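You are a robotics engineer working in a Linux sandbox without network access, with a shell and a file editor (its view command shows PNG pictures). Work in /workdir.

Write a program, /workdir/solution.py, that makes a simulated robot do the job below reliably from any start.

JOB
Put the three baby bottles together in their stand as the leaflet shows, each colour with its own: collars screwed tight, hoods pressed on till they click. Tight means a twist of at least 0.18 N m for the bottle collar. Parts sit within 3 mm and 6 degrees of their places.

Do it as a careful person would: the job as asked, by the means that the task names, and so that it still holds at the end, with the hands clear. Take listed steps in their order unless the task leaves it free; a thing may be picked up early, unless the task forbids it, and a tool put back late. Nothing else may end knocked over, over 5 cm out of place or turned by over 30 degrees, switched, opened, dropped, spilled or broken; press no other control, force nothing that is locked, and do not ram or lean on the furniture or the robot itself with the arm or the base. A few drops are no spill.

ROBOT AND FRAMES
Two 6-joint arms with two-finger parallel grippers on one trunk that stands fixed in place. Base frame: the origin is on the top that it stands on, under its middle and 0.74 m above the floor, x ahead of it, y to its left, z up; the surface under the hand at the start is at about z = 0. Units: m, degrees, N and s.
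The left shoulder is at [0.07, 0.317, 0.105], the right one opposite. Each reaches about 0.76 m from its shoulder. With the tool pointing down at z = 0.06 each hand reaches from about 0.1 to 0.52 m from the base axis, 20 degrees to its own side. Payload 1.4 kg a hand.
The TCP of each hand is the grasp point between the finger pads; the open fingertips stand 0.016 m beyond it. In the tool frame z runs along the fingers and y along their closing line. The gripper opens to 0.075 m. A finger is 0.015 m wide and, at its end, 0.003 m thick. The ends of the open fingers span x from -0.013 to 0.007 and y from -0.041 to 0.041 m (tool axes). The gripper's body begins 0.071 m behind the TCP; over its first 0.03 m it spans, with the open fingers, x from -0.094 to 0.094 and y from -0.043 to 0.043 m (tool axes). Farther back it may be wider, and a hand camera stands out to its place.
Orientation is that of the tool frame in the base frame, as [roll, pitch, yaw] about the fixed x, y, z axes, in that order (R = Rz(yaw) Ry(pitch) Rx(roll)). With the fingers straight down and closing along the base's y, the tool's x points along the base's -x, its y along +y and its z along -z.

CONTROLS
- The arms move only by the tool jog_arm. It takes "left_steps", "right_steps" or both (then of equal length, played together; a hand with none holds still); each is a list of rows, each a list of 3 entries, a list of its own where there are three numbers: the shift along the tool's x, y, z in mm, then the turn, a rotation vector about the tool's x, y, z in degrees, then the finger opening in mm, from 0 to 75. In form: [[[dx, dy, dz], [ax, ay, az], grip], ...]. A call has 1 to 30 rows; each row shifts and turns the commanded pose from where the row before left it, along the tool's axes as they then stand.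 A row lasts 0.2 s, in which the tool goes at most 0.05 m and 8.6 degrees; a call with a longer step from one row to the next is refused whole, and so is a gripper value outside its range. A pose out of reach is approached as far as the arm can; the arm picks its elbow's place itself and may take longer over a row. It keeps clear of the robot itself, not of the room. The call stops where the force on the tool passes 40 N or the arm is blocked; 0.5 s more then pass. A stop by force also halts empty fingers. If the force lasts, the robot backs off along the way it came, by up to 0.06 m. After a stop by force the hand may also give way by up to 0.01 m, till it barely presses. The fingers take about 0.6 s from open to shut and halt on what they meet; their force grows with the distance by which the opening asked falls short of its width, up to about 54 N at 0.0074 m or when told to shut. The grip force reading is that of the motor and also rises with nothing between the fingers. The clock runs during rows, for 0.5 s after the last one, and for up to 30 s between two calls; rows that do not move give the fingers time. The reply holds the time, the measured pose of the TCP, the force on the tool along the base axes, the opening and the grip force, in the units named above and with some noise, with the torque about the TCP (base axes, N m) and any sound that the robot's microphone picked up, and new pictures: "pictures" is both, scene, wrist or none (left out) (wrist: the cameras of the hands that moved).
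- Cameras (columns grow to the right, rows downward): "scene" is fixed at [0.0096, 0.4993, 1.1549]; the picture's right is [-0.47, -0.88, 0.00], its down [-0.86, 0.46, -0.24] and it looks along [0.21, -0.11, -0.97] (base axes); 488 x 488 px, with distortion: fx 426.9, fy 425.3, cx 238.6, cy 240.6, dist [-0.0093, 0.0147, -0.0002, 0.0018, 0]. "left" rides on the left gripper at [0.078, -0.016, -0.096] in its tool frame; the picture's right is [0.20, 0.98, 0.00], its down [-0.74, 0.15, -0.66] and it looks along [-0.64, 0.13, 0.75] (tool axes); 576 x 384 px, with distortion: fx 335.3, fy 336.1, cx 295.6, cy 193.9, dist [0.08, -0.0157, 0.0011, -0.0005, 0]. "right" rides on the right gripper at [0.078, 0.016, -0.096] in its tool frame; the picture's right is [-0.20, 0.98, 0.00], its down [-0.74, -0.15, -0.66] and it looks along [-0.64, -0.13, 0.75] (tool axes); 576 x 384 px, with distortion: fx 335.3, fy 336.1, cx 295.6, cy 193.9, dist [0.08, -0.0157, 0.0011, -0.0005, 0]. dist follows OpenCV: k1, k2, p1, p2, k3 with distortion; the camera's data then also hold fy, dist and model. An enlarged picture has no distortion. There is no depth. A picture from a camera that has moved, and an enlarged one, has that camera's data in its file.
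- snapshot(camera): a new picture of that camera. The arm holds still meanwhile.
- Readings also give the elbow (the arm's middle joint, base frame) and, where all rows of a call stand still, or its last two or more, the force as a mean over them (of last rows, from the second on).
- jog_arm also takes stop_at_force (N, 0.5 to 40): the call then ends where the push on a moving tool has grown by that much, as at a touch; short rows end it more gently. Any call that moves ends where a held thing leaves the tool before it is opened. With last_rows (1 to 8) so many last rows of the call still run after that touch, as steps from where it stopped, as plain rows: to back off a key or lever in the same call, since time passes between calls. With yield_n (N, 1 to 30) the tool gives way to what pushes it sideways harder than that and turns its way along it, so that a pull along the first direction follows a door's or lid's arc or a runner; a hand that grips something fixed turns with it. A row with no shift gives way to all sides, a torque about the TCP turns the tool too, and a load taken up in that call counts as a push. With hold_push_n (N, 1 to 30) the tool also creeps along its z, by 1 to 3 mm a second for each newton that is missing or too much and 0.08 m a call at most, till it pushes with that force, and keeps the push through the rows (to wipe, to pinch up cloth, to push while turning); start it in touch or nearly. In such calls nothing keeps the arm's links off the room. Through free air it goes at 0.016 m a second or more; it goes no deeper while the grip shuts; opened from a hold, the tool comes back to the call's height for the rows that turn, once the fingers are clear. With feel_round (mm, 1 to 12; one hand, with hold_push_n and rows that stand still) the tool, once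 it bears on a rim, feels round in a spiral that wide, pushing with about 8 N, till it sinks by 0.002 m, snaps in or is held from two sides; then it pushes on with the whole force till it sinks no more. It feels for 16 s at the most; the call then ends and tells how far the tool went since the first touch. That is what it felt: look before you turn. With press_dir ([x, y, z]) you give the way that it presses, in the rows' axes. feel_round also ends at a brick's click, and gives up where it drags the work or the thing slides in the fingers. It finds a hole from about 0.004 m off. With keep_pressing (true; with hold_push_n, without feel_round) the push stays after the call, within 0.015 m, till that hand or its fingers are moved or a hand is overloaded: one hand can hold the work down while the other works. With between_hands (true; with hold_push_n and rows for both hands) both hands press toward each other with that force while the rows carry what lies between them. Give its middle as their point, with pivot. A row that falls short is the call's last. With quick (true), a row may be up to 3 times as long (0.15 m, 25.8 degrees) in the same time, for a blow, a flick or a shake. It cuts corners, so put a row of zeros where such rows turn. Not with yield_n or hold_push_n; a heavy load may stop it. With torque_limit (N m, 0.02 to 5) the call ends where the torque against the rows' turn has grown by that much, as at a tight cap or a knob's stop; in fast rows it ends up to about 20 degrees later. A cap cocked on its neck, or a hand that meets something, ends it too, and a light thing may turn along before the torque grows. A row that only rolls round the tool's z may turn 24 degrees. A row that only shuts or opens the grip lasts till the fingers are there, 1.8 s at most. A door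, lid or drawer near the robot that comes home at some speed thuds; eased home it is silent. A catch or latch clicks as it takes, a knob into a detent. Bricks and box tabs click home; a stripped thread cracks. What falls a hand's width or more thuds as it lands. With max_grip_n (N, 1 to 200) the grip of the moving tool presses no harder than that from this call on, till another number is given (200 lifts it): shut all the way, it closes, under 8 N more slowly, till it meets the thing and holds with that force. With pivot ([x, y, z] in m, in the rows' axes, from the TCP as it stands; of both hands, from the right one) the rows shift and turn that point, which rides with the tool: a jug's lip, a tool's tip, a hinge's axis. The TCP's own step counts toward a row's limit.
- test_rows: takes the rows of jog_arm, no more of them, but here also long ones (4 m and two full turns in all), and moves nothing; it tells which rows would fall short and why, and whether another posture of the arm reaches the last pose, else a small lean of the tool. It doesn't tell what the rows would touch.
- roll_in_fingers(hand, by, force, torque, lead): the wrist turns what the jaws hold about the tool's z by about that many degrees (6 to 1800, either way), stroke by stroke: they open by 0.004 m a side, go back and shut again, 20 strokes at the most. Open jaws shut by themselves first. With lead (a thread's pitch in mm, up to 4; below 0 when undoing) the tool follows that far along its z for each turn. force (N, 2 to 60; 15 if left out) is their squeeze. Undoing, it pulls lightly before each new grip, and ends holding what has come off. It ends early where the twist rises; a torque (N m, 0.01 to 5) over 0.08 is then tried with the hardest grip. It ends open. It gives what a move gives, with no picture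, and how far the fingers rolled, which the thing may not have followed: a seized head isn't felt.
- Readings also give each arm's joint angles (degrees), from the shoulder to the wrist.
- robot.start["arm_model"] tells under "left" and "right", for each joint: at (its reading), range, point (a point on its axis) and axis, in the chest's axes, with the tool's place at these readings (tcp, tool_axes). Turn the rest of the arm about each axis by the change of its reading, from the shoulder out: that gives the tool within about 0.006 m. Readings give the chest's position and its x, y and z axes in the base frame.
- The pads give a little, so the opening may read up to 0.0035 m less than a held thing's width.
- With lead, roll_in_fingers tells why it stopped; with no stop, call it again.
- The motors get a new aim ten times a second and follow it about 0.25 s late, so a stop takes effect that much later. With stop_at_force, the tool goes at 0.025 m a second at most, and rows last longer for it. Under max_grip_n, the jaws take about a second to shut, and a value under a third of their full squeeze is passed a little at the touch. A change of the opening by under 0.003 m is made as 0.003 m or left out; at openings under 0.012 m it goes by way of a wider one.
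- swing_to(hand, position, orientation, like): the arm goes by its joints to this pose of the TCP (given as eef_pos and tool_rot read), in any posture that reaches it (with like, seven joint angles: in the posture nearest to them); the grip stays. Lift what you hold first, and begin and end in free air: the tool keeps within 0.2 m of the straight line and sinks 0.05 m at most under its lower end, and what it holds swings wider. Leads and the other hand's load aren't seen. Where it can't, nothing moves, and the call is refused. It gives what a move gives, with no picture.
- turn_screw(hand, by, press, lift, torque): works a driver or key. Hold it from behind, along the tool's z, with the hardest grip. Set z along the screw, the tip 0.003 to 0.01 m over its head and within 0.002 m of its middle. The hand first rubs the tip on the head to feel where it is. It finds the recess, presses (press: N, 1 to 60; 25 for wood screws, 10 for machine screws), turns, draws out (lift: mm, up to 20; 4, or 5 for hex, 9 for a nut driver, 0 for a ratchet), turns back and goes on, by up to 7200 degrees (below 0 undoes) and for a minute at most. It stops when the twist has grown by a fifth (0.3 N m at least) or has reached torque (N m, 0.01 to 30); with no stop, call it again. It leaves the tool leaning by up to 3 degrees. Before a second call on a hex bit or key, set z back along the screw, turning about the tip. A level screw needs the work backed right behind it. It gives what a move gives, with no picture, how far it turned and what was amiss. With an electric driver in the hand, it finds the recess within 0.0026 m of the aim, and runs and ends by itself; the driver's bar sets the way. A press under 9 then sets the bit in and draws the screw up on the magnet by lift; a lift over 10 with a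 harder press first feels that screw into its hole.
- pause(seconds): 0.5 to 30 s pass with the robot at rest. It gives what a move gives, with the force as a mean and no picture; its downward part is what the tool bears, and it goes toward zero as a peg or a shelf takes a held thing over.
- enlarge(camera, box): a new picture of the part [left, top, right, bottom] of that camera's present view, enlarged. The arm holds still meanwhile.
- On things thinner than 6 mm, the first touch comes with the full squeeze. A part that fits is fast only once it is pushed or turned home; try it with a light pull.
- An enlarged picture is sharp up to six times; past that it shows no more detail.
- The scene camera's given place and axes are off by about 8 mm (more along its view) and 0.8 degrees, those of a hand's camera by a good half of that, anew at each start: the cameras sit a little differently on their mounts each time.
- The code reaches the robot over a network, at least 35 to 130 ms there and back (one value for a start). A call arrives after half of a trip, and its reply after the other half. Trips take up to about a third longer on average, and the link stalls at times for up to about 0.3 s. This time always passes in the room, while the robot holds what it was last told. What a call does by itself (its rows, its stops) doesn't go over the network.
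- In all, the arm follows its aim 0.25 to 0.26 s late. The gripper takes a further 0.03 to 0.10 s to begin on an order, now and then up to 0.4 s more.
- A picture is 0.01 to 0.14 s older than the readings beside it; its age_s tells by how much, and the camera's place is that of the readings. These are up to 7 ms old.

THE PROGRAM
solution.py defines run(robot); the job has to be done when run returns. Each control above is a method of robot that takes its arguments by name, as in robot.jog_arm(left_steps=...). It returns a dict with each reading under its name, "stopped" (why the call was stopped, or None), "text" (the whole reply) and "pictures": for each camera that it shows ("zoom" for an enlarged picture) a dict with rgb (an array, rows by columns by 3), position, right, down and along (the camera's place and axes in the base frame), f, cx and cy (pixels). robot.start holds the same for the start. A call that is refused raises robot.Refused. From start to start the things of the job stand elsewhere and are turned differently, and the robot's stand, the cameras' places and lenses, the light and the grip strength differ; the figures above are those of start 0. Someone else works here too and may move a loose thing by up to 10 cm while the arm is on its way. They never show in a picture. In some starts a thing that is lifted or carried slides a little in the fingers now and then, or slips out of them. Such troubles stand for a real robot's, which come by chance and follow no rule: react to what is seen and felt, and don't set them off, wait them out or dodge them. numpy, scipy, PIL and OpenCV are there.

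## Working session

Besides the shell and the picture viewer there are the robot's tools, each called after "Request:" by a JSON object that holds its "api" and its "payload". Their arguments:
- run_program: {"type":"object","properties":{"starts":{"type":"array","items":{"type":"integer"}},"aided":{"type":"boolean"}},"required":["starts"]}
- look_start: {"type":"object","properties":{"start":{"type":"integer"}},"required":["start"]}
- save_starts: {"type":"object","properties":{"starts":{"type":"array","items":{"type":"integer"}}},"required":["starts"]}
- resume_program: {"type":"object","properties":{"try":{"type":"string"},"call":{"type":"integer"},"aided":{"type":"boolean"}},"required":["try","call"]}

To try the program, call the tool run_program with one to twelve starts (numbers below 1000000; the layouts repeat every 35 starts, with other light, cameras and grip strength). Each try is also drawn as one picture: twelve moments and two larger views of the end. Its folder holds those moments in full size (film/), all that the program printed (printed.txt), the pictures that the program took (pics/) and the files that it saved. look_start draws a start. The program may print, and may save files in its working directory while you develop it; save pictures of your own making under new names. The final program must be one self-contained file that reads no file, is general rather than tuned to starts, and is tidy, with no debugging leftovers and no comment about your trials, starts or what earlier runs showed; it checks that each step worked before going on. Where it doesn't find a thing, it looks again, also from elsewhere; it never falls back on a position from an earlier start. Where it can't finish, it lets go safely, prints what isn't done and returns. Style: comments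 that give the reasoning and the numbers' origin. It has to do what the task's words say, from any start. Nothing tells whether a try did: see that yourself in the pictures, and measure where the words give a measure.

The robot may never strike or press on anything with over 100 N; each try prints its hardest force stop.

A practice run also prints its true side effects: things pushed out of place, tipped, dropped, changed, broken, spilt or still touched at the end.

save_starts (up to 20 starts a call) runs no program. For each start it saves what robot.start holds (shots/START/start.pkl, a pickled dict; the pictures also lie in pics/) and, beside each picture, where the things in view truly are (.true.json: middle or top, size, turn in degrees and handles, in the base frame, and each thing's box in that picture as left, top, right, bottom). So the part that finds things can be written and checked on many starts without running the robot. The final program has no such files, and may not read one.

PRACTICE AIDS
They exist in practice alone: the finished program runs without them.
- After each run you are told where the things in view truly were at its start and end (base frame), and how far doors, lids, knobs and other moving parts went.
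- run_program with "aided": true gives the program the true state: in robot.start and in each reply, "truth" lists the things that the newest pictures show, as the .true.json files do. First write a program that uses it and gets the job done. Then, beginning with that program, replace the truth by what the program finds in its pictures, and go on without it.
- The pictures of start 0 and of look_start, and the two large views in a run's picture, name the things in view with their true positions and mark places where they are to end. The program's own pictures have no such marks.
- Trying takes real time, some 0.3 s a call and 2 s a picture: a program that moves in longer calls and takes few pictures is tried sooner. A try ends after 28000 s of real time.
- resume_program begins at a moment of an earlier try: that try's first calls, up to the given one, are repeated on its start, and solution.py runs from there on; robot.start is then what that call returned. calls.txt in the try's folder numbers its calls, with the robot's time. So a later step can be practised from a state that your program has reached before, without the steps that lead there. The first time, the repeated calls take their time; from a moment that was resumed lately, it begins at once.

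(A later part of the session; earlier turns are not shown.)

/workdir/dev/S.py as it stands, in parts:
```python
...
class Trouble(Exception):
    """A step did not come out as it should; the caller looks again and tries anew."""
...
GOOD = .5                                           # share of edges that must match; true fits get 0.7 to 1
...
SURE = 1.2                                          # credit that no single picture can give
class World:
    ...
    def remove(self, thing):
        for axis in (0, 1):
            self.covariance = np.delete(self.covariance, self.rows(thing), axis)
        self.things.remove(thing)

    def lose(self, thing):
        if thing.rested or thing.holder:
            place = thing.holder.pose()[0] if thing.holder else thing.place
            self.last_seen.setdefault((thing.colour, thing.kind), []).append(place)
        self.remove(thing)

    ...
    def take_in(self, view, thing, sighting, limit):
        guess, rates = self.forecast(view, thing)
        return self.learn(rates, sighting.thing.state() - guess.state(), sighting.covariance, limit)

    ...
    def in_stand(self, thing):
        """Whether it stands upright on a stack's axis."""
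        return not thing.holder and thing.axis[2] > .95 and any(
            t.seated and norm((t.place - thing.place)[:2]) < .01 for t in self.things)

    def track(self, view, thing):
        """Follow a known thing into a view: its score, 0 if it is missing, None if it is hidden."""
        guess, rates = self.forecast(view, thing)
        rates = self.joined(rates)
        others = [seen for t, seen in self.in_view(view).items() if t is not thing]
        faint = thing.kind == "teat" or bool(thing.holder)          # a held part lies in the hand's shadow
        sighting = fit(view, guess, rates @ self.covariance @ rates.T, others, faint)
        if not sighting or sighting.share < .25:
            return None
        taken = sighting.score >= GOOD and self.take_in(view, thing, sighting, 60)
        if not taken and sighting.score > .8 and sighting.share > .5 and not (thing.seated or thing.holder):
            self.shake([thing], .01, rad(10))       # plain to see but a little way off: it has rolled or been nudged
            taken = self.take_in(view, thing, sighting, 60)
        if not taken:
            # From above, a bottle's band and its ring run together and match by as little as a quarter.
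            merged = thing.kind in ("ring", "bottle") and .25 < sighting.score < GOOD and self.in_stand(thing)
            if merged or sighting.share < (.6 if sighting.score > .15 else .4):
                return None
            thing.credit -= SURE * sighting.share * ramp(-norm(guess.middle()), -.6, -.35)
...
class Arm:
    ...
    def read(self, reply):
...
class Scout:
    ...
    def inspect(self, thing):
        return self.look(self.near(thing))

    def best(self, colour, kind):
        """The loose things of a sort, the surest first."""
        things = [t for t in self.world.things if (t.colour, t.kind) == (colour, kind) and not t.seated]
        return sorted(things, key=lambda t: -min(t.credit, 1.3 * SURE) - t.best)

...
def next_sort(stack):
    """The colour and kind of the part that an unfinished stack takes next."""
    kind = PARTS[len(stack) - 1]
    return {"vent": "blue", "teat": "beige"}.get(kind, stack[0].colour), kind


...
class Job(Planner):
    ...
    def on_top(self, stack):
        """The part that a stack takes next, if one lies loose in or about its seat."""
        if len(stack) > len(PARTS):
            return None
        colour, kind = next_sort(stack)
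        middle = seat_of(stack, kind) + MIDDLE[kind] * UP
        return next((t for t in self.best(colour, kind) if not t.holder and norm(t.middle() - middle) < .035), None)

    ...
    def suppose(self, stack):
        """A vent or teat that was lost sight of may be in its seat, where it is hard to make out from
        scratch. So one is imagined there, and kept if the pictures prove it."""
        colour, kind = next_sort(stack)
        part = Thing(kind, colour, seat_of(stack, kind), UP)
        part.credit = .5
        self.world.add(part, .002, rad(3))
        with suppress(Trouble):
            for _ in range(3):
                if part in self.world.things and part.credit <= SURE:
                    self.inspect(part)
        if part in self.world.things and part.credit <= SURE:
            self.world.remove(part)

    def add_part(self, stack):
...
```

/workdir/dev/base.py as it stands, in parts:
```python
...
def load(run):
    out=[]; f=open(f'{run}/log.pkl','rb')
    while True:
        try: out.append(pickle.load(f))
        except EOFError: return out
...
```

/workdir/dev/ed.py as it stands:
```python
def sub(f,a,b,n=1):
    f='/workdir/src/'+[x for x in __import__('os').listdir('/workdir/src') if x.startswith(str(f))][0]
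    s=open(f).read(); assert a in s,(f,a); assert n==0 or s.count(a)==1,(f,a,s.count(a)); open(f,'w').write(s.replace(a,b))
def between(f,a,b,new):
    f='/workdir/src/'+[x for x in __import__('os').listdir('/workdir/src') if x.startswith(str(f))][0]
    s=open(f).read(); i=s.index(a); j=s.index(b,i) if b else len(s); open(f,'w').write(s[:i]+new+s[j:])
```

```bash
cd /workdir; cat src/50_job.py; cat src/00_head.py
```

```text
# ------------------------------------------------------------------------------ looking about

class Scout:
    """Moves the arms through the room and keeps the picture of it up to date."""

    def __init__(self, robot):
        self.arms = [Arm(robot, side) for side in SIDES]
        self.world, self.table = World(self.arms), Table()
        self.lookouts = {arm: lookouts(arm) for arm in self.arms}
        self.open_view = {arm: View(arm, robot.start["pictures"][arm.side]) for arm in self.arms}
        self.busy, self.eyes, self.stacks = None, [], {}
        # Till the survey knows better, a standing bottle may be anywhere and the walls are near.
        self.pegs, self.leaflet, self.wall, self.floor = [], (.45, -1, 1), -.6, .125
        self.area = np.stack(np.meshgrid(np.arange(.02, .64, .04), np.arange(-.84, .9, .04), [.02]), -1).reshape(-1, 3)

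    def room(self, arm, but=()):
        """The room as this arm finds it, with the other one parked."""
        other = self.arms[arm is self.arms[0]]
        (joints, axes, _), tip = chain(other.foot(), PARKED[other.side]), forward(other.foot(), PARKED[other.side])[0]
        rods = [(0 * UP, UP, .045), (0 * UP, .14 * UP, .07), (joints[4], tip, .1)]      # the camera's mast; that hand
        for base in BASE.values():                  # each arm's post, and its foot plate with the guard's margin
            rods += [(base, base + .1 * UP, LINK), (base - [0, .125, 0], base + [0, .125, 0], .052)]
        rods += [(joints[1] - .055 * axes[1], joints[1] + .055 * axes[1], .05)]
        rods += [(a, b, .055) for a, b in zip(joints[1:4], joints[2:5])]
        things = [t for t in self.world.things if not t.holder and t not in but]
        return Room(things, self.pegs, rods, self.leaflet, self.wall, self.floor)

    def park(self):
        if self.busy:
            self.busy.follow(route(self.busy, PARKED[self.busy.side], self.room(self.busy)))
        self.busy = None

    def go(self, arm, q):
        if arm is not self.busy:
            self.park()
        self.busy = arm
        arm.follow(route(arm, q, self.room(arm)))

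    def look(self, arm):
        covered = [part for stack in self.stacks.values() for part in stack[2:-1]]
        return self.world.study(arm.snapshot().developed(), covered)

    def face(self, arms, points, need, thing=None):
        """Bring a camera to where it shows the most of the points, each counted by its need, and from
        another side than the last looks. Returns that arm; the need of what it shows is cut."""
        choices = []
        for arm in arms:
            q, view, room = self.lookouts[arm], self.open_view[arm], self.room(arm, [thing])
            (p, R), (place, axes) = forward(arm.foot(), q), arm.camera()
            eyes = p + R @ place
            rays = np.float32(points[need > .01]) - np.float32(eyes[:, None])
            local = rays @ np.float32(R @ axes)
            clearing = cv2.distanceTransform(np.uint8(~view.finger_mask()), cv2.DIST_L2, 0)
            shows = ramp(sample(clearing, view.pixel(local)) * local[..., 2] / view.f, .012, .05 if thing else .035)
            shows *= ramp(-norm(rays, axis=-1), -.55, -.15 if thing else -.3)
            gain = shows @ need[need > .01] / (1 + .08 * norm(q - arm.posture(), axis=1))
            gain *= 1 if arm is self.busy else .6   # changing arms takes a while
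            for eye in self.eyes[-8:]:
                gain *= .3 + .7 * ramp(norm(eyes - eye, axis=1), .03, .14)
            if thing:                               # neither end on nor grazing
                slant = deg(np.arccos(abs(unit(rays[:, 0]) @ thing.axis)))
                gain *= ramp(slant, 5, 35) * ramp(-unit(rays[:, 0])[:, 2], .2, .6)
            best = np.argsort(-gain * (arm.leeway(q) > .03))[:400]
            best = best[room.gap_at(arm.foot(), q[best], hand_balls(arm.side, OPEN)) > .03]
            if thing and len(best):
                sight = eyes[best, None] + rays[best] * np.linspace(.3, .92, 12)[:, None]
                gain[best] *= .3 + .7 * ramp(room.gap(sight, 0), .005, .025)
            choices += [(gain[i], arm, q[i], eyes[i], shows[i]) for i in best]
        for _, arm, q, eye, shows in sorted(choices, key=lambda choice: -choice[0])[:1]:
            self.eyes.append(eye)
            arm.grip = OPEN
            self.go(arm, q)
            need[need > .01] *= 1 - .6 * shows
            return arm
        raise Trouble("no place to look from")

    def near(self, thing):
        arm = min(self.arms, key=lambda a: norm(thing.place - a.foot()) - .08 * (a is self.busy))
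        return self.face([arm], thing.middle()[None], np.ones(1), thing)

    def inspect(self, thing):
        return self.look(self.near(thing))

    def best(self, colour, kind):
        """The loose things of a sort, the surest first."""
        things = [t for t in self.world.things if (t.colour, t.kind) == (colour, kind) and not t.seated]
        return sorted(things, key=lambda t: -min(t.credit, 1.3 * SURE) - t.best)

    def survey(self):
        """Calibrate both arms, and find the stand, the parts and what else is in the way."""
        for arm in self.arms:
            # The wrist is near the end of its range, so the hand leans outward as it rises.
            (p, R), pitch_axis = arm.pose(), chain(0, arm.posture())[1][1]
            arm.slide(p + (.2 - p[2]) * UP, turn(rad(-22) * pitch_axis) @ R, .03)
            arm.follow([PARKED[arm.side]])
        views, (x, y, _) = [], self.area.T
        for arm in self.arms:
            need, own = 1. * (x > .15) * (x < .52) * (abs(y - arm.foot()[1] / 3) < .33), []
            while len(own) < 6:
                own.append(self.face([arm], self.area, need).snapshot())
            arm.wood = wood_tint(own)
            self.world.learn_mount(own)
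            for view in own:
                self.world.study(view.developed())
            views += own

        def sweep(need, enough, most):
            for _ in range(most):
                if enough():
                    break
                doubtful = [t.middle() for t in self.world.things if t.credit < SURE]
                points, needs = np.array([*self.area, *doubtful]), np.r_[need, [6] * len(doubtful)]
                arm = self.face(self.arms, points, needs)
                views.append(arm.snapshot())
                self.world.study(views[-1].developed())
                need[:] = np.maximum(needs[:len(need)], .02 * (need > 0))

        rings = {(colour, "ring") for colour in COLOURS}
        sweep(1. * (x > .15) * (abs(y) < .45), lambda: not rings & self.world.missing(), 20)
        if rings & self.world.missing():
            raise Trouble("the stand was not found")
        self.stacks = {colour: self.best(colour, "ring")[:1] for colour in COLOURS}
        for ring, in self.stacks.values():
            ring.seated = True
        # The boards lie on either side of the stand, the leaflet behind it, a wall beyond the right board.
        middle = np.mean([ring.place[1] for ring, in self.stacks.values()])
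        self.wall, self.leaflet = min(middle - .75, -.6), (.45, middle - .31, middle + .31)
        self.area = self.area[abs(y - middle - .02) < .58]
        need = 1. * (norm(self.area[:, None] - list(BASE.values()), axis=-1).min(1) > .09)
        sweep(need, lambda: (need > .45).mean() < .04 and not self.world.missing(), 45)
        for view in views:
            self.table.add(view.developed())
        self.leaflet = self.world.leaflet = self.table.leaflet(middle)
        self.world.weed()
        sweep(need, lambda: not self.world.missing(), 15)
        self.pegs, self.floor = self.table.pegs(self.world.things, self.leaflet), BOARD
        for thing in [t for t in self.world.things if t.credit <= SURE and not t.seated]:
            if (thing.colour, thing.kind) not in self.world.missing():
                self.world.remove(thing)

    def find(self, colour, kind, skip=0):
        """A loose part of this sort, just seen from near by. One that is gone is sought where it
        was first, and then all over the table."""
        need = np.full(len(self.area), .05)
        for looks in range(30):
            parts = self.best(colour, kind)
            if looks > 5:                           # something may have knocked it over
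                self.world.dropped.add((colour, kind))
            if not parts:
                for place in self.world.last_seen.pop((colour, kind), []):
                    need += np.exp(-norm(self.area[:, :2] - place[:2], axis=1) ** 2 / .12 ** 2)
                need /= need.max()
                self.look(self.face(self.arms, self.area, need))
                continue
            part = parts[skip % len(parts)]
            score = self.inspect(part).get(part)
            if score is None:
                part.credit -= .15
            unsure = self.world.two_faced(part) and part.sense < (.15 if kind == "bottle" else .08)
            if score and part in self.world.things and part.credit > SURE and not unsure:
                return part
        raise Trouble(f"no {colour} {kind} found")
"""Assembles three baby bottles in their stand: bottle, vent, teat, collar (screwed tight), hood (clicked).

The arms' readings are degrees off and their joints are soft, while the fits leave 1 to 2 mm. So
everything is steered by the hand cameras: the parts' known outlines are fitted to the pictures'
edges, and one Kalman filter learns from each fit both where the part is and how the arm is off.
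One arm works at a time, the other is folded away. Each step is checked by sight, by the grip's
width, by torque or by sound; after trouble the program looks again and takes the step anew.

Lengths are in m and angles in rad unless a comment or `rad(...)` says otherwise.
"""

from collections import Counter, namedtuple
from contextlib import suppress
from copy import copy

import cv2
import numpy as np
from scipy.linalg import block_diag
from scipy.ndimage import map_coordinates
from scipy.optimize import least_squares
from scipy.spatial import ConvexHull
from scipy.spatial.transform import Rotation

rad, deg, norm = np.radians, np.degrees, np.linalg.norm
UP = np.array([0., 0., 1.])
SIDES = ("left", "right")
CHANCE = np.random.default_rng(0)


class Trouble(Exception):
    """A step did not come out as it should; the caller looks again and tries anew."""


# ------------------------------------------------------------------------------ geometry

def unit(v):
    return v / np.maximum(norm(v, axis=-1, keepdims=True), 1e-12)


def about(axis, angle):
    """Rotation matrices round coordinate axis 0, 1 or 2."""
    angle = np.asarray(angle, float)
    i, j = (axis + 1) % 3, (axis + 2) % 3
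    R = np.zeros(angle.shape + (3, 3))
    R[..., axis, axis] = 1
    R[..., i, i] = R[..., j, j] = np.cos(angle)
    R[..., j, i] = np.sin(angle)
    R[..., i, j] = -R[..., j, i]
    return R


def turn(vector):
    return Rotation.from_rotvec(vector).as_matrix()


def turn_of(R):
    return Rotation.from_matrix(R).as_rotvec()


def apply(R, v):
    return (R @ np.asarray(v)[..., None])[..., 0]


def angle_between(a, b):
    return np.arccos(np.clip(np.sum(a * b, -1), -1, 1))


def swing(a, b):
    """The least rotation that takes direction a to direction b."""
    return turn(unit(np.cross(a, b) + [0, 1e-9, 0]) * angle_between(a, b)[..., None])


def frame(axis):
    """The frame whose z is the axis and whose y is level."""
    return about(2, np.arctan2(axis[..., 1], axis[..., 0])) @ about(1, angle_between(axis, UP))


def ramp(x, low, high):
    return np.clip((x - low) / (high - low), 0, 1)


def camera_pose(picture):
    axes = np.array([picture["right"], picture["down"], picture["along"]]).T
    return np.array(picture["position"]), turn(turn_of(axes))
```

```bash
cd /workdir; grep -n "GOOD" src/*.py; python3 - <<'EOF'
import sys; sys.path.insert(0,'dev')
from ed import *
sub('30', """        taken = sighting.score >= GOOD and self.take_in(view, thing, sighting, 60)
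""", """        # A teat's outline also fits the top of a bare vent, by up to two thirds.
        enough = .68 if thing.kind == "teat" and self.in_stand(thing) else GOOD
        taken = sighting.score >= enough and self.take_in(view, thing, sighting, 60)
""")
sub('60', """        scratch. So one is imagined there, and kept if the pictures prove it.\"\"\"""",
"""        scratch. So one is imagined there, and kept if a picture bears that out.\"\"\"""")
sub('60', """                if part in self.world.things and part.credit <= SURE:
                    self.inspect(part)
        if part in self.world.things and part.credit <= SURE:
            self.world.remove(part)
""", """                if part in self.world.things and not part.best:
                    self.inspect(part)
        if part in self.world.things and not part.best:
            self.world.remove(part)
""")
EOF
grep -n "best" src/15_parts.py; cat dev/exp/shove.py; cat dev/mk.py
```

```text
src/20_sight.py:117:GOOD = .5                                           # share of edges that must match; true fits get 0.7 to 1
src/20_sight.py:371:    return best if merit > GOOD else None
src/30_world.py:161:        taken = sighting.score >= GOOD and self.take_in(view, thing, sighting, 60)
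src/30_world.py:167:            merged = thing.kind in ("ring", "bottle") and .25 < sighting.score < GOOD and self.in_stand(thing)
41:        self.best = 0                               # its best score in any picture
# the program's idea of the stand is displaced once (as if the stand had moved); one vent or teat check is denied
_put=Job.put; _acc=Job.accept; _rng=np.random.default_rng(); _n=Counter()
_when=int(_rng.integers(2,16)); _deny=(str(_rng.choice(['vent','teat'])),int(_rng.integers(1,3)),bool(_rng.integers(2)))
def put_(self,arm,stack,R):
    _n['put']+=1; _n[arm.load.kind]+=1; _n['fresh']=1
    if _n['put']==_when:
        c=np.mean([s[0].place for s in self.stacks.values()],0); d=about(2,_rng.uniform(0,6.3))[:,0]*_rng.uniform(.012,.045); T=about(2,_rng.normal(0,.08))
        for s in self.stacks.values():
            for t in s: t.place=c+d+T@(t.place-c)
        print('SHOVE',arm.load,d,deg(turn_of(T)[2]))
        R=self.seating(arm,arm.load,stack)[1]
    return _put(self,arm,stack,R)
def acc_(self,stack):
    k=next_sort(stack)[1]
    if _n.pop('fresh',0) and not self.busy.load and (k,_n[k])==_deny[:2] and self.on_top(stack):
        print('DENY',k,'forgotten'*_deny[2])
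        if _deny[2]: self.world.remove(self.on_top(stack))
        return False
    return _acc(self,stack)
Job.put=put_; Job.accept=acc_
_os=Job.open_steps
def _open(self):
    s=_os(self)
    return [] if self.arms[0].robot.n>1500 else s
Job.open_steps=_open
import glob,sys,re
s=''.join(open(f).read() for f in sorted(glob.glob('/workdir/src/*.py')))
open('/workdir/dev/S.py','w').write(s)
if sys.argv[1:2]==['dev']:
    for x in sys.argv[2:]: s+='\n'+open(f'/workdir/dev/exp/{x}.py').read()
    open('/workdir/solution.py','w').write("import os\nos.environ['OMP_NUM_THREADS']=os.environ['OPENBLAS_NUM_THREADS']='1'\nSOURCE=r'''"+s+"'''\n"+'''import sys,types; sys.path.insert(0,'/workdir/dev')
import wrap
def run(robot):
    open('S.py','w').write(SOURCE); S=types.ModuleType('S'); exec(compile(SOURCE,'S.py','exec'),S.__dict__); wrap.run(S,robot)
''')
if sys.argv[1:]==['final']: open('/workdir/solution.py','w').write(s)
```

```bash
cd /workdir; cat > dev/exp/deny.py <<'EOF'
# one vent and one teat are forgotten just after they were put in; one loose vent and one loose teat are forgotten too
_put=Job.put; _acc=Job.accept; _add=Job.add_part; _sup=Job.suppose; _rng=np.random.default_rng(); _n=Counter()
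_deny={k:int(_rng.integers(1,4)) for k in ('vent','teat')}; _blank={k:int(_rng.integers(1,4)) for k in ('vent','teat')}
def put_(self,arm,stack,R):
    _n[arm.load.kind]+=1; _n['fresh']=1
    return _put(self,arm,stack,R)
def acc_(self,stack):
    k=next_sort(stack)[1]
    if _n.pop('fresh',0) and not self.busy.load and _deny.get(k)==_n[k] and self.on_top(stack):
        print('DENY',k,'forgotten'); self.world.remove(self.on_top(stack)); _deny[k]=0
        return False
    return _acc(self,stack)
def add_(self,stack):
    c,k=next_sort(stack)
    if k in _blank and not (self.busy and self.busy.load) and not self.attempts[stack[0].colour,len(stack)]:
        _n['add',k]+=1
        if _n['add',k]==_blank[k] and self.best(c,k):
            print('BLANK',k); self.world.lose(self.best(c,k)[-1]); raise Trouble('pretended')
    return _add(self,stack)
def sup_(self,stack):
    _sup(self,stack); t=self.on_top(stack)
    print('SUPPOSE',next_sort(stack),stack[0].colour,'->',t and (round(t.best,2),round(t.credit,2)))
Job.put=put_; Job.accept=acc_; Job.add_part=add_; Job.suppose=sup_
_os=Job.open_steps
def _open(self):
    s=_os(self)
    return [] if self.arms[0].robot.n>1500 else [x for x in s if x[0]<4]
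Job.open_steps=_open
EOF
python3 dev/mk.py dev deny; python3 -c "import ast;ast.parse(open('solution.py').read());ast.parse(open('dev/S.py').read())"
```

```text
(no output)
```

```bash
cd /workdir; head -c 300 solution.py; echo; grep -c "SUPPOSE" solution.py; ls runs | tail -4
```

```text
import os
os.environ['OMP_NUM_THREADS']=os.environ['OPENBLAS_NUM_THREADS']='1'
SOURCE=r'''"""Assembles three baby bottles in their stand: bottle, vent, teat, collar (screwed tight), hood (clicked).

The arms' readings are degrees off and their joints are soft, while the fits leave 1 to 2 mm. So
ever
1
st_r.pkl
st_s.pkl
st_t.pkl
st_u.pkl
```

Request:
{"api": "run_program", "payload": {"starts": [60,61,62,63,64,65,66,2034], "aided": true}}

```text
start 60: the program ran to its end; ended at 596 s after 336 calls; force stops 0; side effects: none; picture: runs/051_start60/film.png
truly, at the start (base frame, m): bottle stand middle [0.32, -0.088, 0.016], turned 27.0 degrees; baby bottle middle [0.329, 0.348, 0.063], turned 82.0 degrees; bottle vent middle [0.166, 0.093, 0.012], turned 142.0 degrees; bottle teat middle [0.016, 0.124, 0.019], turned 136.0 degrees; baby bottle middle [0.352, 0.179, 0.063], turned -123.0 degrees; bottle vent middle [0.505, 0.337, 0.017], turned -83.0 degrees; bottle teat middle [0.261, 0.208, 0.027], turned -75.0 degrees; baby bottle middle [0.234, 0.325, 0.063], turned -173.0 degrees; bottle vent middle [0.452, 0.145, 0.019], turned -3.0 degrees; bottle teat middle [0.495, 0.215, 0.024], turned 119.0 degrees; bottle collar middle [0.386, -0.53, 0.019], turned 43.0 degrees; teat hood middle [0.268, -0.382, 0.032], turned -97.0 degrees; bottle collar middle [0.254, -0.47, 0.022], turned 159.0 degrees; teat hood middle [0.453, -0.392, 0.032], turned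 70.0 degrees; bottle collar middle [0.341, -0.269, 0.02], turned -127.0 degrees; teat hood middle [0.098, -0.489, 0.024], turned 9.0 degrees
truly, at the end (base frame, m): bottle stand middle [0.32, -0.088, 0.016], turned 27.0 degrees; baby bottle middle [0.241, -0.127, 0.064], turned -63.0 degrees; bottle vent middle [0.242, -0.127, 0.091], turned 84.0 degrees; bottle teat middle [0.32, -0.088, 0.147], turned -151.0 degrees; baby bottle middle [0.398, -0.049, 0.064], turned 109.0 degrees; bottle vent middle [0.399, -0.049, 0.091], turned 36.0 degrees; bottle teat middle [0.399, -0.049, 0.147], turned 67.0 degrees; bottle collar middle [0.386, -0.53, 0.019], turned 43.0 degrees; teat hood middle [0.268, -0.382, 0.032], turned -97.0 degrees; bottle collar middle [0.254, -0.47, 0.022], turned 159.0 degrees; teat hood middle [0.453, -0.392, 0.032], turned 70.0 degrees; bottle collar middle [0.341, -0.269, 0.02], turned -127.0 degrees; teat hood middle [0.098, -0.489, 0.024], turned 9.0 degrees; drip dish middle [0.045, 0.615, 0.023], turned -90.0 degrees; wooden knob middle [-0.042, 0.615, 0.028], turned -90.0 degrees; yellow towel middle [0.234, 0.646, 0.015], its own corners [[0.129, 0.519, 0.001], [0.32, 0.528, 0.002], [0.331, 0.769, 0.001], [0.138, 0.763, 0.001]], 33% lying open
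192 the blue vent does not sit in its place
217 pretended
END [4.0, 4.0, 4.0] MB 237 troubles 7 calls 336 robot 596 wall 552 cpu 48

start 61: the program ran to its end; ended at 711 s after 383 calls; force stops 0; side effects: none; picture: runs/051_start61/film.png
truly, at the start (base frame, m): bottle stand middle [0.328, -0.014, 0.016], turned 39.0 degrees; baby bottle middle [0.352, 0.487, 0.026], turned 2.0 degrees; bottle vent middle [0.196, 0.304, 0.012], turned 176.0 degrees; bottle teat middle [0.094, 0.151, 0.019], turned -35.0 degrees; baby bottle middle [0.438, 0.361, 0.063], turned 122.0 degrees; bottle vent middle [0.352, 0.251, 0.02], turned -141.0 degrees; bottle teat middle [0.53, 0.175, 0.027], turned -167.0 degrees; baby bottle middle [0.266, 0.48, 0.026], turned -2.0 degrees; bottle vent middle [0.523, 0.287, 0.016], turned 81.0 degrees; bottle teat middle [0.458, 0.205, 0.027], turned 54.0 degrees; bottle collar middle [0.543, -0.348, 0.022], turned 179.0 degrees; teat hood middle [0.404, -0.315, 0.032], turned -123.0 degrees; bottle collar middle [0.239, -0.24, 0.019], turned 85.0 degrees; teat hood middle [0.326, -0.396, 0.032], turned 111.0 degrees; bottle collar middle [0.439, -0.238, 0.019], turned 173.0 degrees; teat hood middle [0.212, -0.363, 0.029], turned -101.0 degrees
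truly, at the end (base frame, m): bottle stand middle [0.328, -0.014, 0.016], turned 39.0 degrees; baby bottle middle [0.261, -0.07, 0.064], turned -177.0 degrees; bottle vent middle [0.397, 0.041, 0.091], turned 61.0 degrees; bottle teat middle [0.329, -0.014, 0.147], turned -85.0 degrees; baby bottle middle [0.329, -0.013, 0.064], turned 63.0 degrees; bottle vent middle [0.329, -0.014, 0.091], turned -95.0 degrees; bottle teat middle [0.261, -0.071, 0.147], turned 153.0 degrees; baby bottle middle [0.397, 0.041, 0.064], turned 137.0 degrees; bottle vent middle [0.261, -0.07, 0.091], turned 55.0 degrees; bottle teat middle [0.397, 0.041, 0.147], turned 21.0 degrees; bottle collar middle [0.543, -0.348, 0.022], turned 179.0 degrees; teat hood middle [0.404, -0.315, 0.032], turned -123.0 degrees; bottle collar middle [0.239, -0.24, 0.019], turned 85.0 degrees; teat hood middle [0.326, -0.396, 0.032], turned 111.0 degrees; bottle collar middle [0.439, -0.238, 0.019], turned 173.0 degrees; teat hood middle [0.212, -0.363, 0.029], turned -101.0 degrees
212 pretended
290 the blue vent does not sit in its place
END [4.0, 4.0, 4.0] MB 236 troubles 8 calls 383 robot 711 wall 681 cpu 63

start 62: the program ran to its end; ended at 816 s after 458 calls; force stops 0; side effects: none; picture: runs/051_start62/film.png
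truly, at the start (base frame, m): bottle stand middle [0.326, -0.14, 0.016], turned -20.0 degrees; baby bottle middle [0.359, 0.272, 0.063], turned 83.0 degrees; bottle vent middle [0.2, 0.074, 0.017], turned 90.0 degrees; bottle teat middle [0.159, 0.133, 0.019], turned -99.0 degrees; baby bottle middle [0.614, 0.176, 0.026], turned -91.0 degrees; bottle vent middle [0.388, 0.146, 0.02], turned -86.0 degrees; bottle teat middle [0.5, 0.316, 0.023], turned 94.0 degrees; baby bottle middle [0.226, 0.138, 0.063], turned 173.0 degrees; bottle vent middle [0.464, 0.191, 0.02], turned -51.0 degrees; bottle teat middle [0.446, 0.086, 0.027], turned 31.0 degrees; bottle collar middle [0.453, -0.431, 0.022], turned -48.0 degrees; teat hood middle [0.429, -0.539, 0.032], turned 47.0 degrees; bottle collar middle [0.282, -0.337, 0.022], turned -62.0 degrees; teat hood middle [0.551, -0.557, 0.028], turned 27.0 degrees; bottle collar middle [0.372, -0.331, 0.02], turned 117.0 degrees; teat hood middle [0.148, -0.443, 0.024], turned 106.0 degrees
truly, at the end (base frame, m): bottle stand middle [0.326, -0.14, 0.016], turned -20.0 degrees; baby bottle middle [0.243, -0.109, 0.064], turned 16.0 degrees; bottle teat middle [0.244, -0.11, 0.147], turned -117.0 degrees; baby bottle middle [0.326, -0.139, 0.064], turned 127.0 degrees; bottle vent middle [0.244, -0.11, 0.091], turned 147.0 degrees; bottle teat middle [0.409, -0.17, 0.147], turned -55.0 degrees; baby bottle middle [0.409, -0.17, 0.064], turned 121.0 degrees; bottle collar middle [0.453, -0.431, 0.022], turned -48.0 degrees; teat hood middle [0.429, -0.539, 0.032], turned 47.0 degrees; bottle collar middle [0.282, -0.337, 0.022], turned -62.0 degrees; teat hood middle [0.551, -0.557, 0.028], turned 27.0 degrees; bottle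 collar middle [0.372, -0.331, 0.02], turned 117.0 degrees; teat hood middle [0.148, -0.443, 0.024], turned 106.0 degrees; drip dish middle [0.095, 0.565, 0.023], turned -90.0 degrees; wooden knob middle [0.008, 0.565, 0.028], turned -90.0 degrees; drying board middle [0.055, 0.61, 0.004], turned -90.0 degrees
123 the green bottle is no longer where it was
240 pretended
END [4.0, 4.0, 4.0] MB 237 troubles 10 calls 458 robot 816 wall 724 cpu 68

start 63: the program ran to its end; ended at 659 s after 378 calls; force stops 0; side effects: none; picture: runs/051_start63/film.png
truly, at the start (base frame, m): bottle stand middle [0.279, 0.203, 0.016], turned -174.0 degrees; baby bottle middle [0.25, 0.711, 0.063], turned 0.0 degrees; bottle vent middle [0.064, 0.676, 0.012], turned 92.0 degrees; bottle teat middle [0.134, 0.564, 0.027], turned -35.0 degrees; baby bottle middle [0.368, 0.7, 0.063], turned 17.0 degrees; bottle vent middle [0.227, 0.582, 0.02], turned 145.0 degrees; bottle teat middle [0.448, 0.532, 0.019], turned -101.0 degrees; baby bottle middle [0.15, 0.642, 0.063], turned -13.0 degrees; bottle vent middle [0.206, 0.477, 0.016], turned 90.0 degrees; bottle teat middle [0.325, 0.493, 0.027], turned 151.0 degrees; teat hood middle [0.284, -0.144, 0.032], turned 56.0 degrees; bottle collar middle [0.139, -0.176, 0.022], turned 12.0 degrees; teat hood middle [0.409, -0.109, 0.032], turned 50.0 degrees; bottle collar middle [0.276, -0.032, 0.022], turned 159.0 degrees; teat hood middle [0.105, -0.059, 0.032], turned -165.0 degrees; leaflet middle [0.565, 0.25, 0.133], turned -88.0 degrees
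truly, at the end (base frame, m): bottle stand middle [0.279, 0.203, 0.016], turned -174.0 degrees; baby bottle middle [0.366, 0.212, 0.064], turned -101.0 degrees; bottle vent middle [0.281, 0.204, 0.091], turned 8.0 degrees; bottle teat middle [0.367, 0.212, 0.147], turned -112.0 degrees; baby bottle middle [0.28, 0.203, 0.064], turned -36.0 degrees; bottle teat middle [0.192, 0.195, 0.147], turned -157.0 degrees; bottle vent middle [0.366, 0.212, 0.091], turned 21.0 degrees; bottle teat middle [0.281, 0.203, 0.147], turned 94.0 degrees; bottle collar middle [0.293, 0.083, 0.019], turned -130.0 degrees; teat hood middle [0.284, -0.144, 0.032], turned 56.0 degrees; bottle collar middle [0.139, -0.176, 0.022], turned 12.0 degrees; bottle collar middle [0.276, -0.032, 0.022], turned 159.0 degrees; teat hood middle [0.105, -0.059, 0.032], turned -165.0 degrees; drying board middle [0.264, 0.594, 0.022], turned -95.0 degrees
211 the blue vent does not sit in its place
212 pretended
END [4.0, 4.0, 4.0] MB 235 troubles 7 calls 378 robot 659 wall 635 cpu 53

start 64: the program ran to its end; ended at 669 s after 381 calls; force stops 0; side effects: none; picture: runs/051_start64/film.png
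truly, at the start (base frame, m): bottle stand middle [0.378, 0.036, 0.016], turned -4.0 degrees; baby bottle middle [0.375, 0.45, 0.063], turned -90.0 degrees; bottle vent middle [0.182, 0.323, 0.012], turned -134.0 degrees; bottle teat middle [0.174, 0.433, 0.019], turned 118.0 degrees; baby bottle middle [0.439, 0.287, 0.063], turned -126.0 degrees; bottle vent middle [0.375, 0.373, 0.05], turned -90.0 degrees; bottle teat middle [0.549, 0.33, 0.023], turned 72.0 degrees; baby bottle middle [0.302, 0.479, 0.063], turned 171.0 degrees; bottle vent middle [0.534, 0.405, 0.017], turned -161.0 degrees; bottle teat middle [0.521, 0.256, 0.024], turned -147.0 degrees; bottle collar middle [0.315, -0.195, 0.022], turned -79.0 degrees; teat hood middle [0.34, -0.348, 0.032], turned 61.0 degrees; teat hood middle [0.422, -0.276, 0.032], turned 92.0 degrees; bottle collar middle [0.471, -0.367, 0.022], turned -161.0 degrees; teat hood middle [0.256, -0.309, 0.032], turned 172.0 degrees; drying board middle [0.346, -0.253, 0.004], turned -99.0 degrees
truly, at the end (base frame, m): bottle stand middle [0.378, 0.036, 0.016], turned -4.0 degrees; baby bottle middle [0.291, 0.042, 0.064], turned -97.0 degrees; bottle vent middle [0.292, 0.042, 0.091], turned -19.0 degrees; bottle teat middle [0.466, 0.03, 0.147], turned 106.0 degrees; baby bottle middle [0.378, 0.036, 0.064], turned -159.0 degrees; bottle vent middle [0.466, 0.031, 0.091], turned -131.0 degrees; bottle teat middle [0.292, 0.042, 0.147], turned 22.0 degrees; baby bottle middle [0.466, 0.03, 0.064], turned 113.0 degrees; bottle vent middle [0.378, 0.036, 0.091], turned 66.0 degrees; bottle teat middle [0.379, 0.036, 0.147], turned -125.0 degrees; bottle collar middle [0.315, -0.195, 0.022], turned -79.0 degrees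; teat hood middle [0.34, -0.348, 0.032], turned 61.0 degrees; bottle collar middle [0.238, -0.163, 0.022], turned -15.0 degrees; teat hood middle [0.422, -0.276, 0.032], turned 92.0 degrees; bottle collar middle [0.471, -0.367, 0.022], turned -161.0 degrees; teat hood middle [0.256, -0.309, 0.032], turned 172.0 degrees
199 the blue vent does not sit in its place
200 pretended
END [4.0, 4.0, 4.0] MB 231 troubles 9 calls 381 robot 669 wall 650 cpu 76

start 65: the program ran to its end; ended at 649 s after 371 calls; force stops 0; side effects: none; picture: runs/051_start65/film.png
truly, at the start (base frame, m): bottle stand middle [0.425, 0.161, 0.016], turned 54.0 degrees; baby bottle middle [0.401, 0.582, 0.063], turned 147.0 degrees; bottle vent middle [0.225, 0.418, 0.016], turned -77.0 degrees; bottle teat middle [0.079, 0.451, 0.019], turned 138.0 degrees; baby bottle middle [0.527, 0.578, 0.063], turned 23.0 degrees; bottle vent middle [0.317, 0.441, 0.02], turned 148.0 degrees; bottle teat middle [0.423, 0.371, 0.027], turned -95.0 degrees; baby bottle middle [0.259, 0.687, 0.026], turned 6.0 degrees; bottle vent middle [0.424, 0.5, 0.02], turned 162.0 degrees; bottle teat middle [0.512, 0.354, 0.024], turned 147.0 degrees; bottle collar middle [0.547, -0.094, 0.02], turned -153.0 degrees; teat hood middle [0.365, -0.062, 0.032], turned -158.0 degrees; bottle collar middle [0.268, -0.153, 0.022], turned -19.0 degrees; teat hood middle [0.438, -0.28, 0.029], turned 169.0 degrees; bottle collar middle [0.446, -0.118, 0.022], turned 120.0 degrees; teat hood middle [0.286, -0.262, 0.032], turned 175.0 degrees
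truly, at the end (base frame, m): bottle stand middle [0.425, 0.161, 0.016], turned 54.0 degrees; bottle teat middle [0.373, 0.09, 0.147], turned -76.0 degrees; baby bottle middle [0.425, 0.161, 0.064], turned -27.0 degrees; bottle vent middle [0.476, 0.231, 0.091], turned 36.0 degrees; bottle teat middle [0.476, 0.231, 0.147], turned -98.0 degrees; baby bottle middle [0.477, 0.231, 0.064], turned -119.0 degrees; bottle vent middle [0.425, 0.161, 0.091], turned 27.0 degrees; bottle teat middle [0.425, 0.161, 0.147], turned -157.0 degrees; bottle collar middle [0.547, -0.094, 0.02], turned -153.0 degrees; teat hood middle [0.365, -0.062, 0.032], turned -158.0 degrees; bottle collar middle [0.268, -0.153, 0.022], turned -19.0 degrees; teat hood middle [0.438, -0.28, 0.029], turned 169.0 degrees; bottle collar middle [0.446, -0.118, 0.022], turned 120.0 degrees; teat hood middle [0.286, -0.262, 0.032], turned 175.0 degrees; drying board middle [0.375, 0.485, 0.022], turned -90.0 degrees; drip dish middle [0.095, 0.865, 0.023], turned -90.0 degrees
212 the blue vent does not sit in its place
213 pretended
END [4.0, 4.0, 4.0] MB 233 troubles 7 calls 371 robot 649 wall 616 cpu 58

start 66: the program ran to its end; ended at 655 s after 372 calls; force stops 0; side effects: none; picture: runs/051_start66/film.png
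truly, at the start (base frame, m): bottle stand middle [0.296, -0.042, 0.016], turned 123.0 degrees; baby bottle middle [0.336, 0.366, 0.063], turned -92.0 degrees; bottle vent middle [0.173, 0.161, 0.012], turned 167.0 degrees; bottle teat middle [0.245, 0.174, 0.024], turned -51.0 degrees; baby bottle middle [0.581, 0.34, 0.026], turned 93.0 degrees; bottle vent middle [0.437, 0.204, 0.02], turned -125.0 degrees; bottle teat middle [0.315, 0.324, 0.027], turned -116.0 degrees; baby bottle middle [0.254, 0.397, 0.063], turned 44.0 degrees; bottle vent middle [0.401, 0.384, 0.02], turned 57.0 degrees; bottle teat middle [0.547, 0.412, 0.019], turned 113.0 degrees; bottle collar middle [0.323, -0.468, 0.02], turned -148.0 degrees; teat hood middle [0.32, -0.287, 0.032], turned -32.0 degrees; bottle collar middle [0.211, -0.242, 0.021], turned 129.0 degrees; teat hood middle [0.463, -0.21, 0.03], turned 71.0 degrees; bottle collar middle [0.41, -0.307, 0.022], turned 168.0 degrees; teat hood middle [0.219, -0.382, 0.032], turned -92.0 degrees
truly, at the end (base frame, m): bottle stand middle [0.296, -0.042, 0.016], turned 123.0 degrees; baby bottle middle [0.344, -0.116, 0.064], turned -160.0 degrees; bottle teat middle [0.344, -0.116, 0.147], turned -17.0 degrees; baby bottle middle [0.297, -0.041, 0.064], turned 100.0 degrees; bottle vent middle [0.247, 0.033, 0.091], turned -6.0 degrees; baby bottle middle [0.247, 0.033, 0.064], turned -56.0 degrees; bottle vent middle [0.344, -0.116, 0.091], turned 14.0 degrees; bottle teat middle [0.247, 0.032, 0.147], turned 43.0 degrees; bottle collar middle [0.323, -0.468, 0.02], turned -148.0 degrees; teat hood middle [0.32, -0.287, 0.032], turned -32.0 degrees; bottle collar middle [0.211, -0.242, 0.021], turned 129.0 degrees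; teat hood middle [0.463, -0.21, 0.03], turned 71.0 degrees; bottle collar middle [0.41, -0.307, 0.022], turned 168.0 degrees; teat hood middle [0.219, -0.382, 0.032], turned -92.0 degrees; drip dish middle [0.095, 0.665, 0.023], turned -90.0 degrees; drying board middle [0.055, 0.71, 0.004], turned -90.0 degrees
202 pretended
228 the blue vent does not sit in its place
END [4.0, 4.0, 4.0] MB 241 troubles 7 calls 372 robot 655 wall 603 cpu 49

start 2034: the program ran to its end; ended at 845 s after 462 calls; force stops 0; side effects: none; picture: runs/051_start2034/film.png
truly, at the start (base frame, m): bottle stand middle [0.312, 0.228, 0.016], turned 19.0 degrees; baby bottle middle [0.622, 0.563, 0.026], turned 98.0 degrees; bottle vent middle [0.203, 0.614, 0.017], turned 90.0 degrees; bottle teat middle [0.111, 0.497, 0.019], turned -24.0 degrees; baby bottle middle [0.349, 0.788, 0.026], turned -173.0 degrees; bottle vent middle [0.305, 0.569, 0.02], turned 9.0 degrees; bottle teat middle [0.429, 0.683, 0.027], turned 124.0 degrees; baby bottle middle [0.254, 0.787, 0.026], turned -8.0 degrees; bottle vent middle [0.513, 0.469, 0.016], turned 38.0 degrees; bottle teat middle [0.413, 0.622, 0.027], turned -90.0 degrees; bottle collar middle [0.495, 0.075, 0.02], turned 41.0 degrees; teat hood middle [0.466, -0.18, 0.03], turned 60.0 degrees; teat hood middle [0.347, -0.154, 0.032], turned 25.0 degrees; bottle collar middle [0.376, -0.048, 0.022], turned 113.0 degrees; teat hood middle [0.247, -0.162, 0.03], turned 89.0 degrees; leaflet middle [0.668, 0.269, 0.133], turned -90.0 degrees
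truly, at the end (base frame, m): bottle stand middle [0.312, 0.228, 0.016], turned 19.0 degrees; baby bottle middle [0.228, 0.201, 0.064], turned -121.0 degrees; bottle vent middle [0.312, 0.229, 0.091], turned 32.0 degrees; bottle teat middle [0.311, 0.229, 0.147], turned -39.0 degrees; baby bottle middle [0.312, 0.229, 0.064], turned 91.0 degrees; bottle vent middle [0.228, 0.2, 0.091], turned -31.0 degrees; baby bottle middle [0.395, 0.256, 0.064], turned 130.0 degrees; bottle vent middle [0.396, 0.256, 0.091], turned 23.0 degrees; bottle teat middle [0.396, 0.256, 0.147], turned -146.0 degrees; bottle collar middle [0.495, 0.075, 0.02], turned 41.0 degrees; teat hood middle [0.466, -0.18, 0.03], turned 60.0 degrees; bottle collar middle [0.209, 0.022, 0.02], turned -127.0 degrees; bottle collar middle [0.376, -0.048, 0.022], turned 113.0 degrees; teat hood middle [0.247, -0.162, 0.03], turned 89.0 degrees; drying board middle [0.375, 0.585, 0.022], turned -90.0 degrees
311 the blue vent does not sit in its place
312 pretended
END [4.0, 4.0, 4.0] MB 248 troubles 8 calls 462 robot 845 wall 769 cpu 101
```

```bash
cd /workdir; cp old/solution_run038.py solution.py; for s in 60 61 62 63 64 65 66 2034; do echo "== $s"; grep -hE "DENY|BLANK|SUPPOSE|trouble|placed" runs/051_start$s/trace.txt 2>/dev/null | cut -c1-130 | grep -v "bottle placed" | tr '\n' ';' | cut -c1-1500; echo; done
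```

```text
== 60
[192 347s] DENY vent forgotten;[192 347s] trouble: the blue vent does not sit in its place;[217 390s] blue vent placed;[217 390s] BLANK vent;[217 390s] trouble: pretended;[220 394s] SUPPOSE ('blue', 'vent') green -> (np.float64(0.82), np.float64(1.14));[221 394s] blue vent placed;[245 435s] blue vent placed;[267 469s] beige teat placed;[292 511s] DENY teat forgotten;[292 511s] trouble: the beige teat does not sit in its place;[293 513s] BLANK teat;[293 513s] trouble: pretended;[298 527s] SUPPOSE ('beige', 'teat') pink -> (np.float64(0.7), 1.2);[299 527s] beige teat placed;[301 538s] SUPPOSE ('beige', 'teat') yellow -> None;[335 591s] beige teat placed;

== 61
[212 406s] blue vent placed;[212 406s] BLANK vent;[212 406s] trouble: pretended;[235 450s] SUPPOSE ('blue', 'vent') pink -> None;[260 496s] blue vent placed;[262 499s] SUPPOSE ('blue', 'vent') yellow -> None;[290 545s] DENY vent forgotten;[290 545s] trouble: the blue vent does not sit in its place;[293 551s] SUPPOSE ('blue', 'vent') yellow -> (np.float64(0.82), np.float64(1.14));[294 551s] blue vent placed;[298 558s] trouble: the beige teat is no longer where it was;[325 600s] DENY teat forgotten;[325 600s] trouble: the beige teat does not sit in its place;[326 601s] BLANK teat;[326 601s] trouble: pretended;[329 607s] SUPPOSE ('beige', 'teat') green -> None;[353 660s] beige teat placed;[355 666s] SUPPOSE ('beige', 'teat') pink -> (np.float64(0.87), np.float64(1.37));[356 666s] beige teat placed;[382 706s] beige teat placed;

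== 62
[123 264s] trouble: the green bottle is no longer where it was;[240 434s] blue vent placed;[240 434s] BLANK vent;[240 434s] trouble: pretended;[265 476s] SUPPOSE ('blue', 'vent') pink -> None;[269 486s] trouble: no room for the hand round the blue vent;[272 490s] SUPPOSE ('blue', 'vent') yellow -> None;[297 528s] DENY vent forgotten;[297 528s] trouble: the blue vent does not sit in its place;[301 538s] SUPPOSE ('blue', 'vent') pink -> None;[328 578s] blue vent placed;[346 607s] blue vent placed;[373 649s] beige teat placed;[373 649s] BLANK teat;[373 649s] trouble: pretended;[385 680s] trouble: the grip on the beige teat failed at 9 mm;[390 687s] SUPPOSE ('beige', 'teat') pink -> None;[416 732s] DENY teat forgotten;[416 732s] trouble: the beige teat does not sit in its place;[419 736s] SUPPOSE ('beige', 'teat') yellow -> None;[454 805s] beige teat placed;[456 811s] SUPPOSE ('beige', 'teat') pink -> (np.float64(0.92), np.float64(1.42));[457 811s] beige teat placed;

== 63
[211 392s] DENY vent forgotten;[211 392s] trouble: the blue vent does not sit in its place;[212 394s] BLANK vent;[212 394s] trouble: pretended;[215 399s] SUPPOSE ('blue', 'vent') green -> None;[239 441s] blue vent placed;[242 446s] blue vent placed;[244 450s] SUPPOSE ('blue', 'vent') yellow -> None;[294 541s] blue vent placed;[320 574s] beige teat placed;[320 574s] BLANK teat;[320 574s] trouble: pretended;[347 610s] beige teat placed;[349 615s] SUPPOSE ('beige', 'teat') pink -> None;[373 647s] DENY teat forgotten;[373 647s] trouble: the beige teat does not sit in its place;[376 652s] SUPPOSE ('beige', 'teat') pink -> (np.float64(0.79), np.float64(1.29));[377 652s] beige teat placed;

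== 64
[199 368s] DENY vent forgotten;[199 368s] trouble: the blue vent does not sit in its place;[200 369s] BLANK vent;[200 369s] trouble: pretended;[229 407s] blue vent placed;[231 410s] SUPPOSE ('blue', 'vent') green -> (np.float64(0.79), np.float64(1.11));[232 410s] blue vent placed;[234 414s] SUPPOSE ('blue', 'vent') pink -> None;[244 435s] trouble: the left arm was out of reach;[276 485s] blue vent placed;[298 515s] beige teat placed;[312 543s] trouble: the left arm was stopped in row 9 (left hand): the held thing left the tool; the commanded pose is now the mea;[314 545s] BLANK teat;[314 545s] trouble: pretended;[317 550s] SUPPOSE ('beige', 'teat') pink -> None;[343 593s] DENY teat forgotten;[343 593s] trouble: the beige teat does not sit in its place;[346 598s] SUPPOSE ('beige', 'teat') yellow -> None;[375 656s] beige teat placed;[377 661s] SUPPOSE ('beige', 'teat') pink -> (np.float64(0.94), np.float64(1.44));[380 665s] beige teat placed;

== 65
[212 393s] DENY vent forgotten;[212 393s] trouble: the blue vent does not sit in its place;[213 394s] BLANK vent;[213 394s] trouble: pretended;[237 428s] blue vent placed;[239 431s] SUPPOSE ('blue', 'vent') green -> (np.float64(0.82), np.float64(1.14));[240 431s] blue vent placed;[242 434s] SUPPOSE ('blue', 'vent') pink -> None;[288 511s] blue vent placed;[312 546s] beige teat placed;[334 584s] DENY teat forgotten;[334 584s] trouble: the beige teat does not sit in its place;[335 585s] BLANK teat;[335 585s] trouble: pretended;[338 590s] SUPPOSE ('beige', 'teat') pink -> (np.float64(0.88), np.float64(1.38));[339 590s] beige teat placed;[342 602s] SUPPOSE ('beige', 'teat') yellow -> None;[370 643s] beige teat placed;

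== 66
[202 393s] BLANK vent;[202 393s] trouble: pretended;[228 434s] DENY vent forgotten;[228 434s] trouble: the blue vent does not sit in its place;[252 471s] blue vent placed;[254 474s] SUPPOSE ('blue', 'vent') green -> None;[287 515s] blue vent placed;[288 515s] blue vent placed;[309 547s] beige teat placed;[309 547s] BLANK teat;[309 547s] trouble: pretended;[334 580s] beige teat placed;[337 589s] SUPPOSE ('beige', 'teat') pink -> None;[366 639s] DENY teat forgotten;[366 639s] trouble: the beige teat does not sit in its place;[370 650s] SUPPOSE ('beige', 'teat') pink -> (np.float64(0.88), np.float64(1.38));[371 650s] beige teat placed;

== 2034
[285 535s] blue vent placed;[311 571s] DENY vent forgotten;[311 571s] trouble: the blue vent does not sit in its place;[312 572s] BLANK vent;[312 572s] trouble: pretended;[315 577s] SUPPOSE ('blue', 'vent') pink -> (np.float64(0.79), np.float64(1.11));[316 577s] blue vent placed;[318 580s] SUPPOSE ('blue', 'vent') yellow -> None;[363 649s] blue vent placed;[363 649s] BLANK teat;[363 649s] trouble: pretended;[385 686s] DENY teat forgotten;[385 686s] trouble: the beige teat does not sit in its place;[409 727s] beige teat placed;[411 732s] SUPPOSE ('beige', 'teat') green -> None;[431 792s] trouble: the beige teat is no longer where it was;[435 800s] SUPPOSE ('beige', 'teat') pink -> (np.float64(0.81), np.float64(1.31));[436 800s] beige teat placed;[438 809s] SUPPOSE ('beige', 'teat') green -> None;[461 841s] beige teat placed;
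```

```bash
cd /workdir; cat dev/ends.py; ls runs/051_start60 runs/051_start60/film | head -40
```

```text
import sys,glob,os,json
import numpy as np, cv2
from PIL import Image
run=sys.argv[1]
dirs=sorted(glob.glob(f'/workdir/runs/{run}_start*'))
tiles=[]
for d in dirs:
    fs=sorted(glob.glob(d+'/film/*.png'))
    a=np.array(Image.open(fs[-1]).convert('RGB'))
    a=cv2.resize(a,(488,488))[:400]
    a=a.copy(); cv2.putText(a,d.split('start')[-1],(5,20),0,.7,(255,255,255),2)
    tiles.append(a)
while len(tiles)%4: tiles.append(tiles[0]*0)
Image.fromarray(np.vstack([np.hstack(tiles[i:i+4]) for i in range(0,len(tiles),4)])).save('/workdir/v/ends.png')
runs/051_start60:
S.py
calls.txt
film
film.png
log.pkl
looks.pkl
pics
plays.pkl
printed.txt
routes.pkl
solution.py
table.pkl
trace.txt

runs/051_start60/film:
00_0s.png
01_27s.png
02_58s.png
03_86s.png
04_116s.png
05_150s.png
06_194s.png
07_247s.png
08_307s.png
09_383s.png
10_484s.png
11_596s.png
```

```bash
cd /workdir; python3 dev/ends.py 051; cat dev/audit.py | head -60
```

```text
# for each start of a final run: hand pictures that show the stand best, in several stretches of the run
import sys,glob,os,json,re
import numpy as np, cv2
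from PIL import Image
run=sys.argv[1]; stands=eval(sys.argv[2]); out=sys.argv[3] if len(sys.argv)>3 else 'a'
rows=[]
for n,(x,y,yaw) in stands.items():
    d=f'/workdir/runs/{run}_start{n}'
    fs=sorted([f for f in glob.glob(d+'/pics/*.json') if 'scene' not in f],key=lambda f:int(os.path.basename(f).split('_')[0]))
    nums=np.array([int(os.path.basename(f).split('_')[0]) for f in fs]); N=nums.max()
    u=np.array([np.cos(np.radians(yaw)),np.sin(np.radians(yaw)),0])
    P=np.array([[x,y,z]+k*.088*u for k in(-1,0,1) for z in (.07,.15)])
    tiles=[]
    for lo,hi in ((.3,.42),(.42,.56),(.62,.8),(.93,1.01)):
        best=None
        for f,k in zip(fs,nums):
            if not lo*N<=k<hi*N: continue
            c=json.load(open(f)); R=np.array([c['right'],c['down'],c['along']]); L=(P-c['position'])@R.T
            if L[:,2].min()<.03: continue
            px=L[:,:2]/L[:,2:]*c['f']+[c['cx'],c['cy']]
            m=np.minimum(np.minimum(px[:,0],576-px[:,0]),np.minimum(px[:,1],300-px[:,1]))
            s=np.clip(m,-60,30).sum()-200*L[:,2].mean()+.3*(k-lo*N)
            if best is None or s>best[0]: best=s,f,k
        a=np.array(Image.open(best[1][:-4]+'png').convert('RGB'))[:340].copy() if best else np.zeros((340,576,3),np.uint8)
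        a=cv2.resize(a,(480,283),interpolation=cv2.INTER_AREA)
        if best: cv2.putText(a,f'{n} #{best[2]}',(5,18),0,.6,(255,255,255),2)
        tiles.append(a)
    rows.append(np.hstack(tiles))
Image.fromarray(np.vstack(rows)).save(f'/workdir/v/{out}.png')
```

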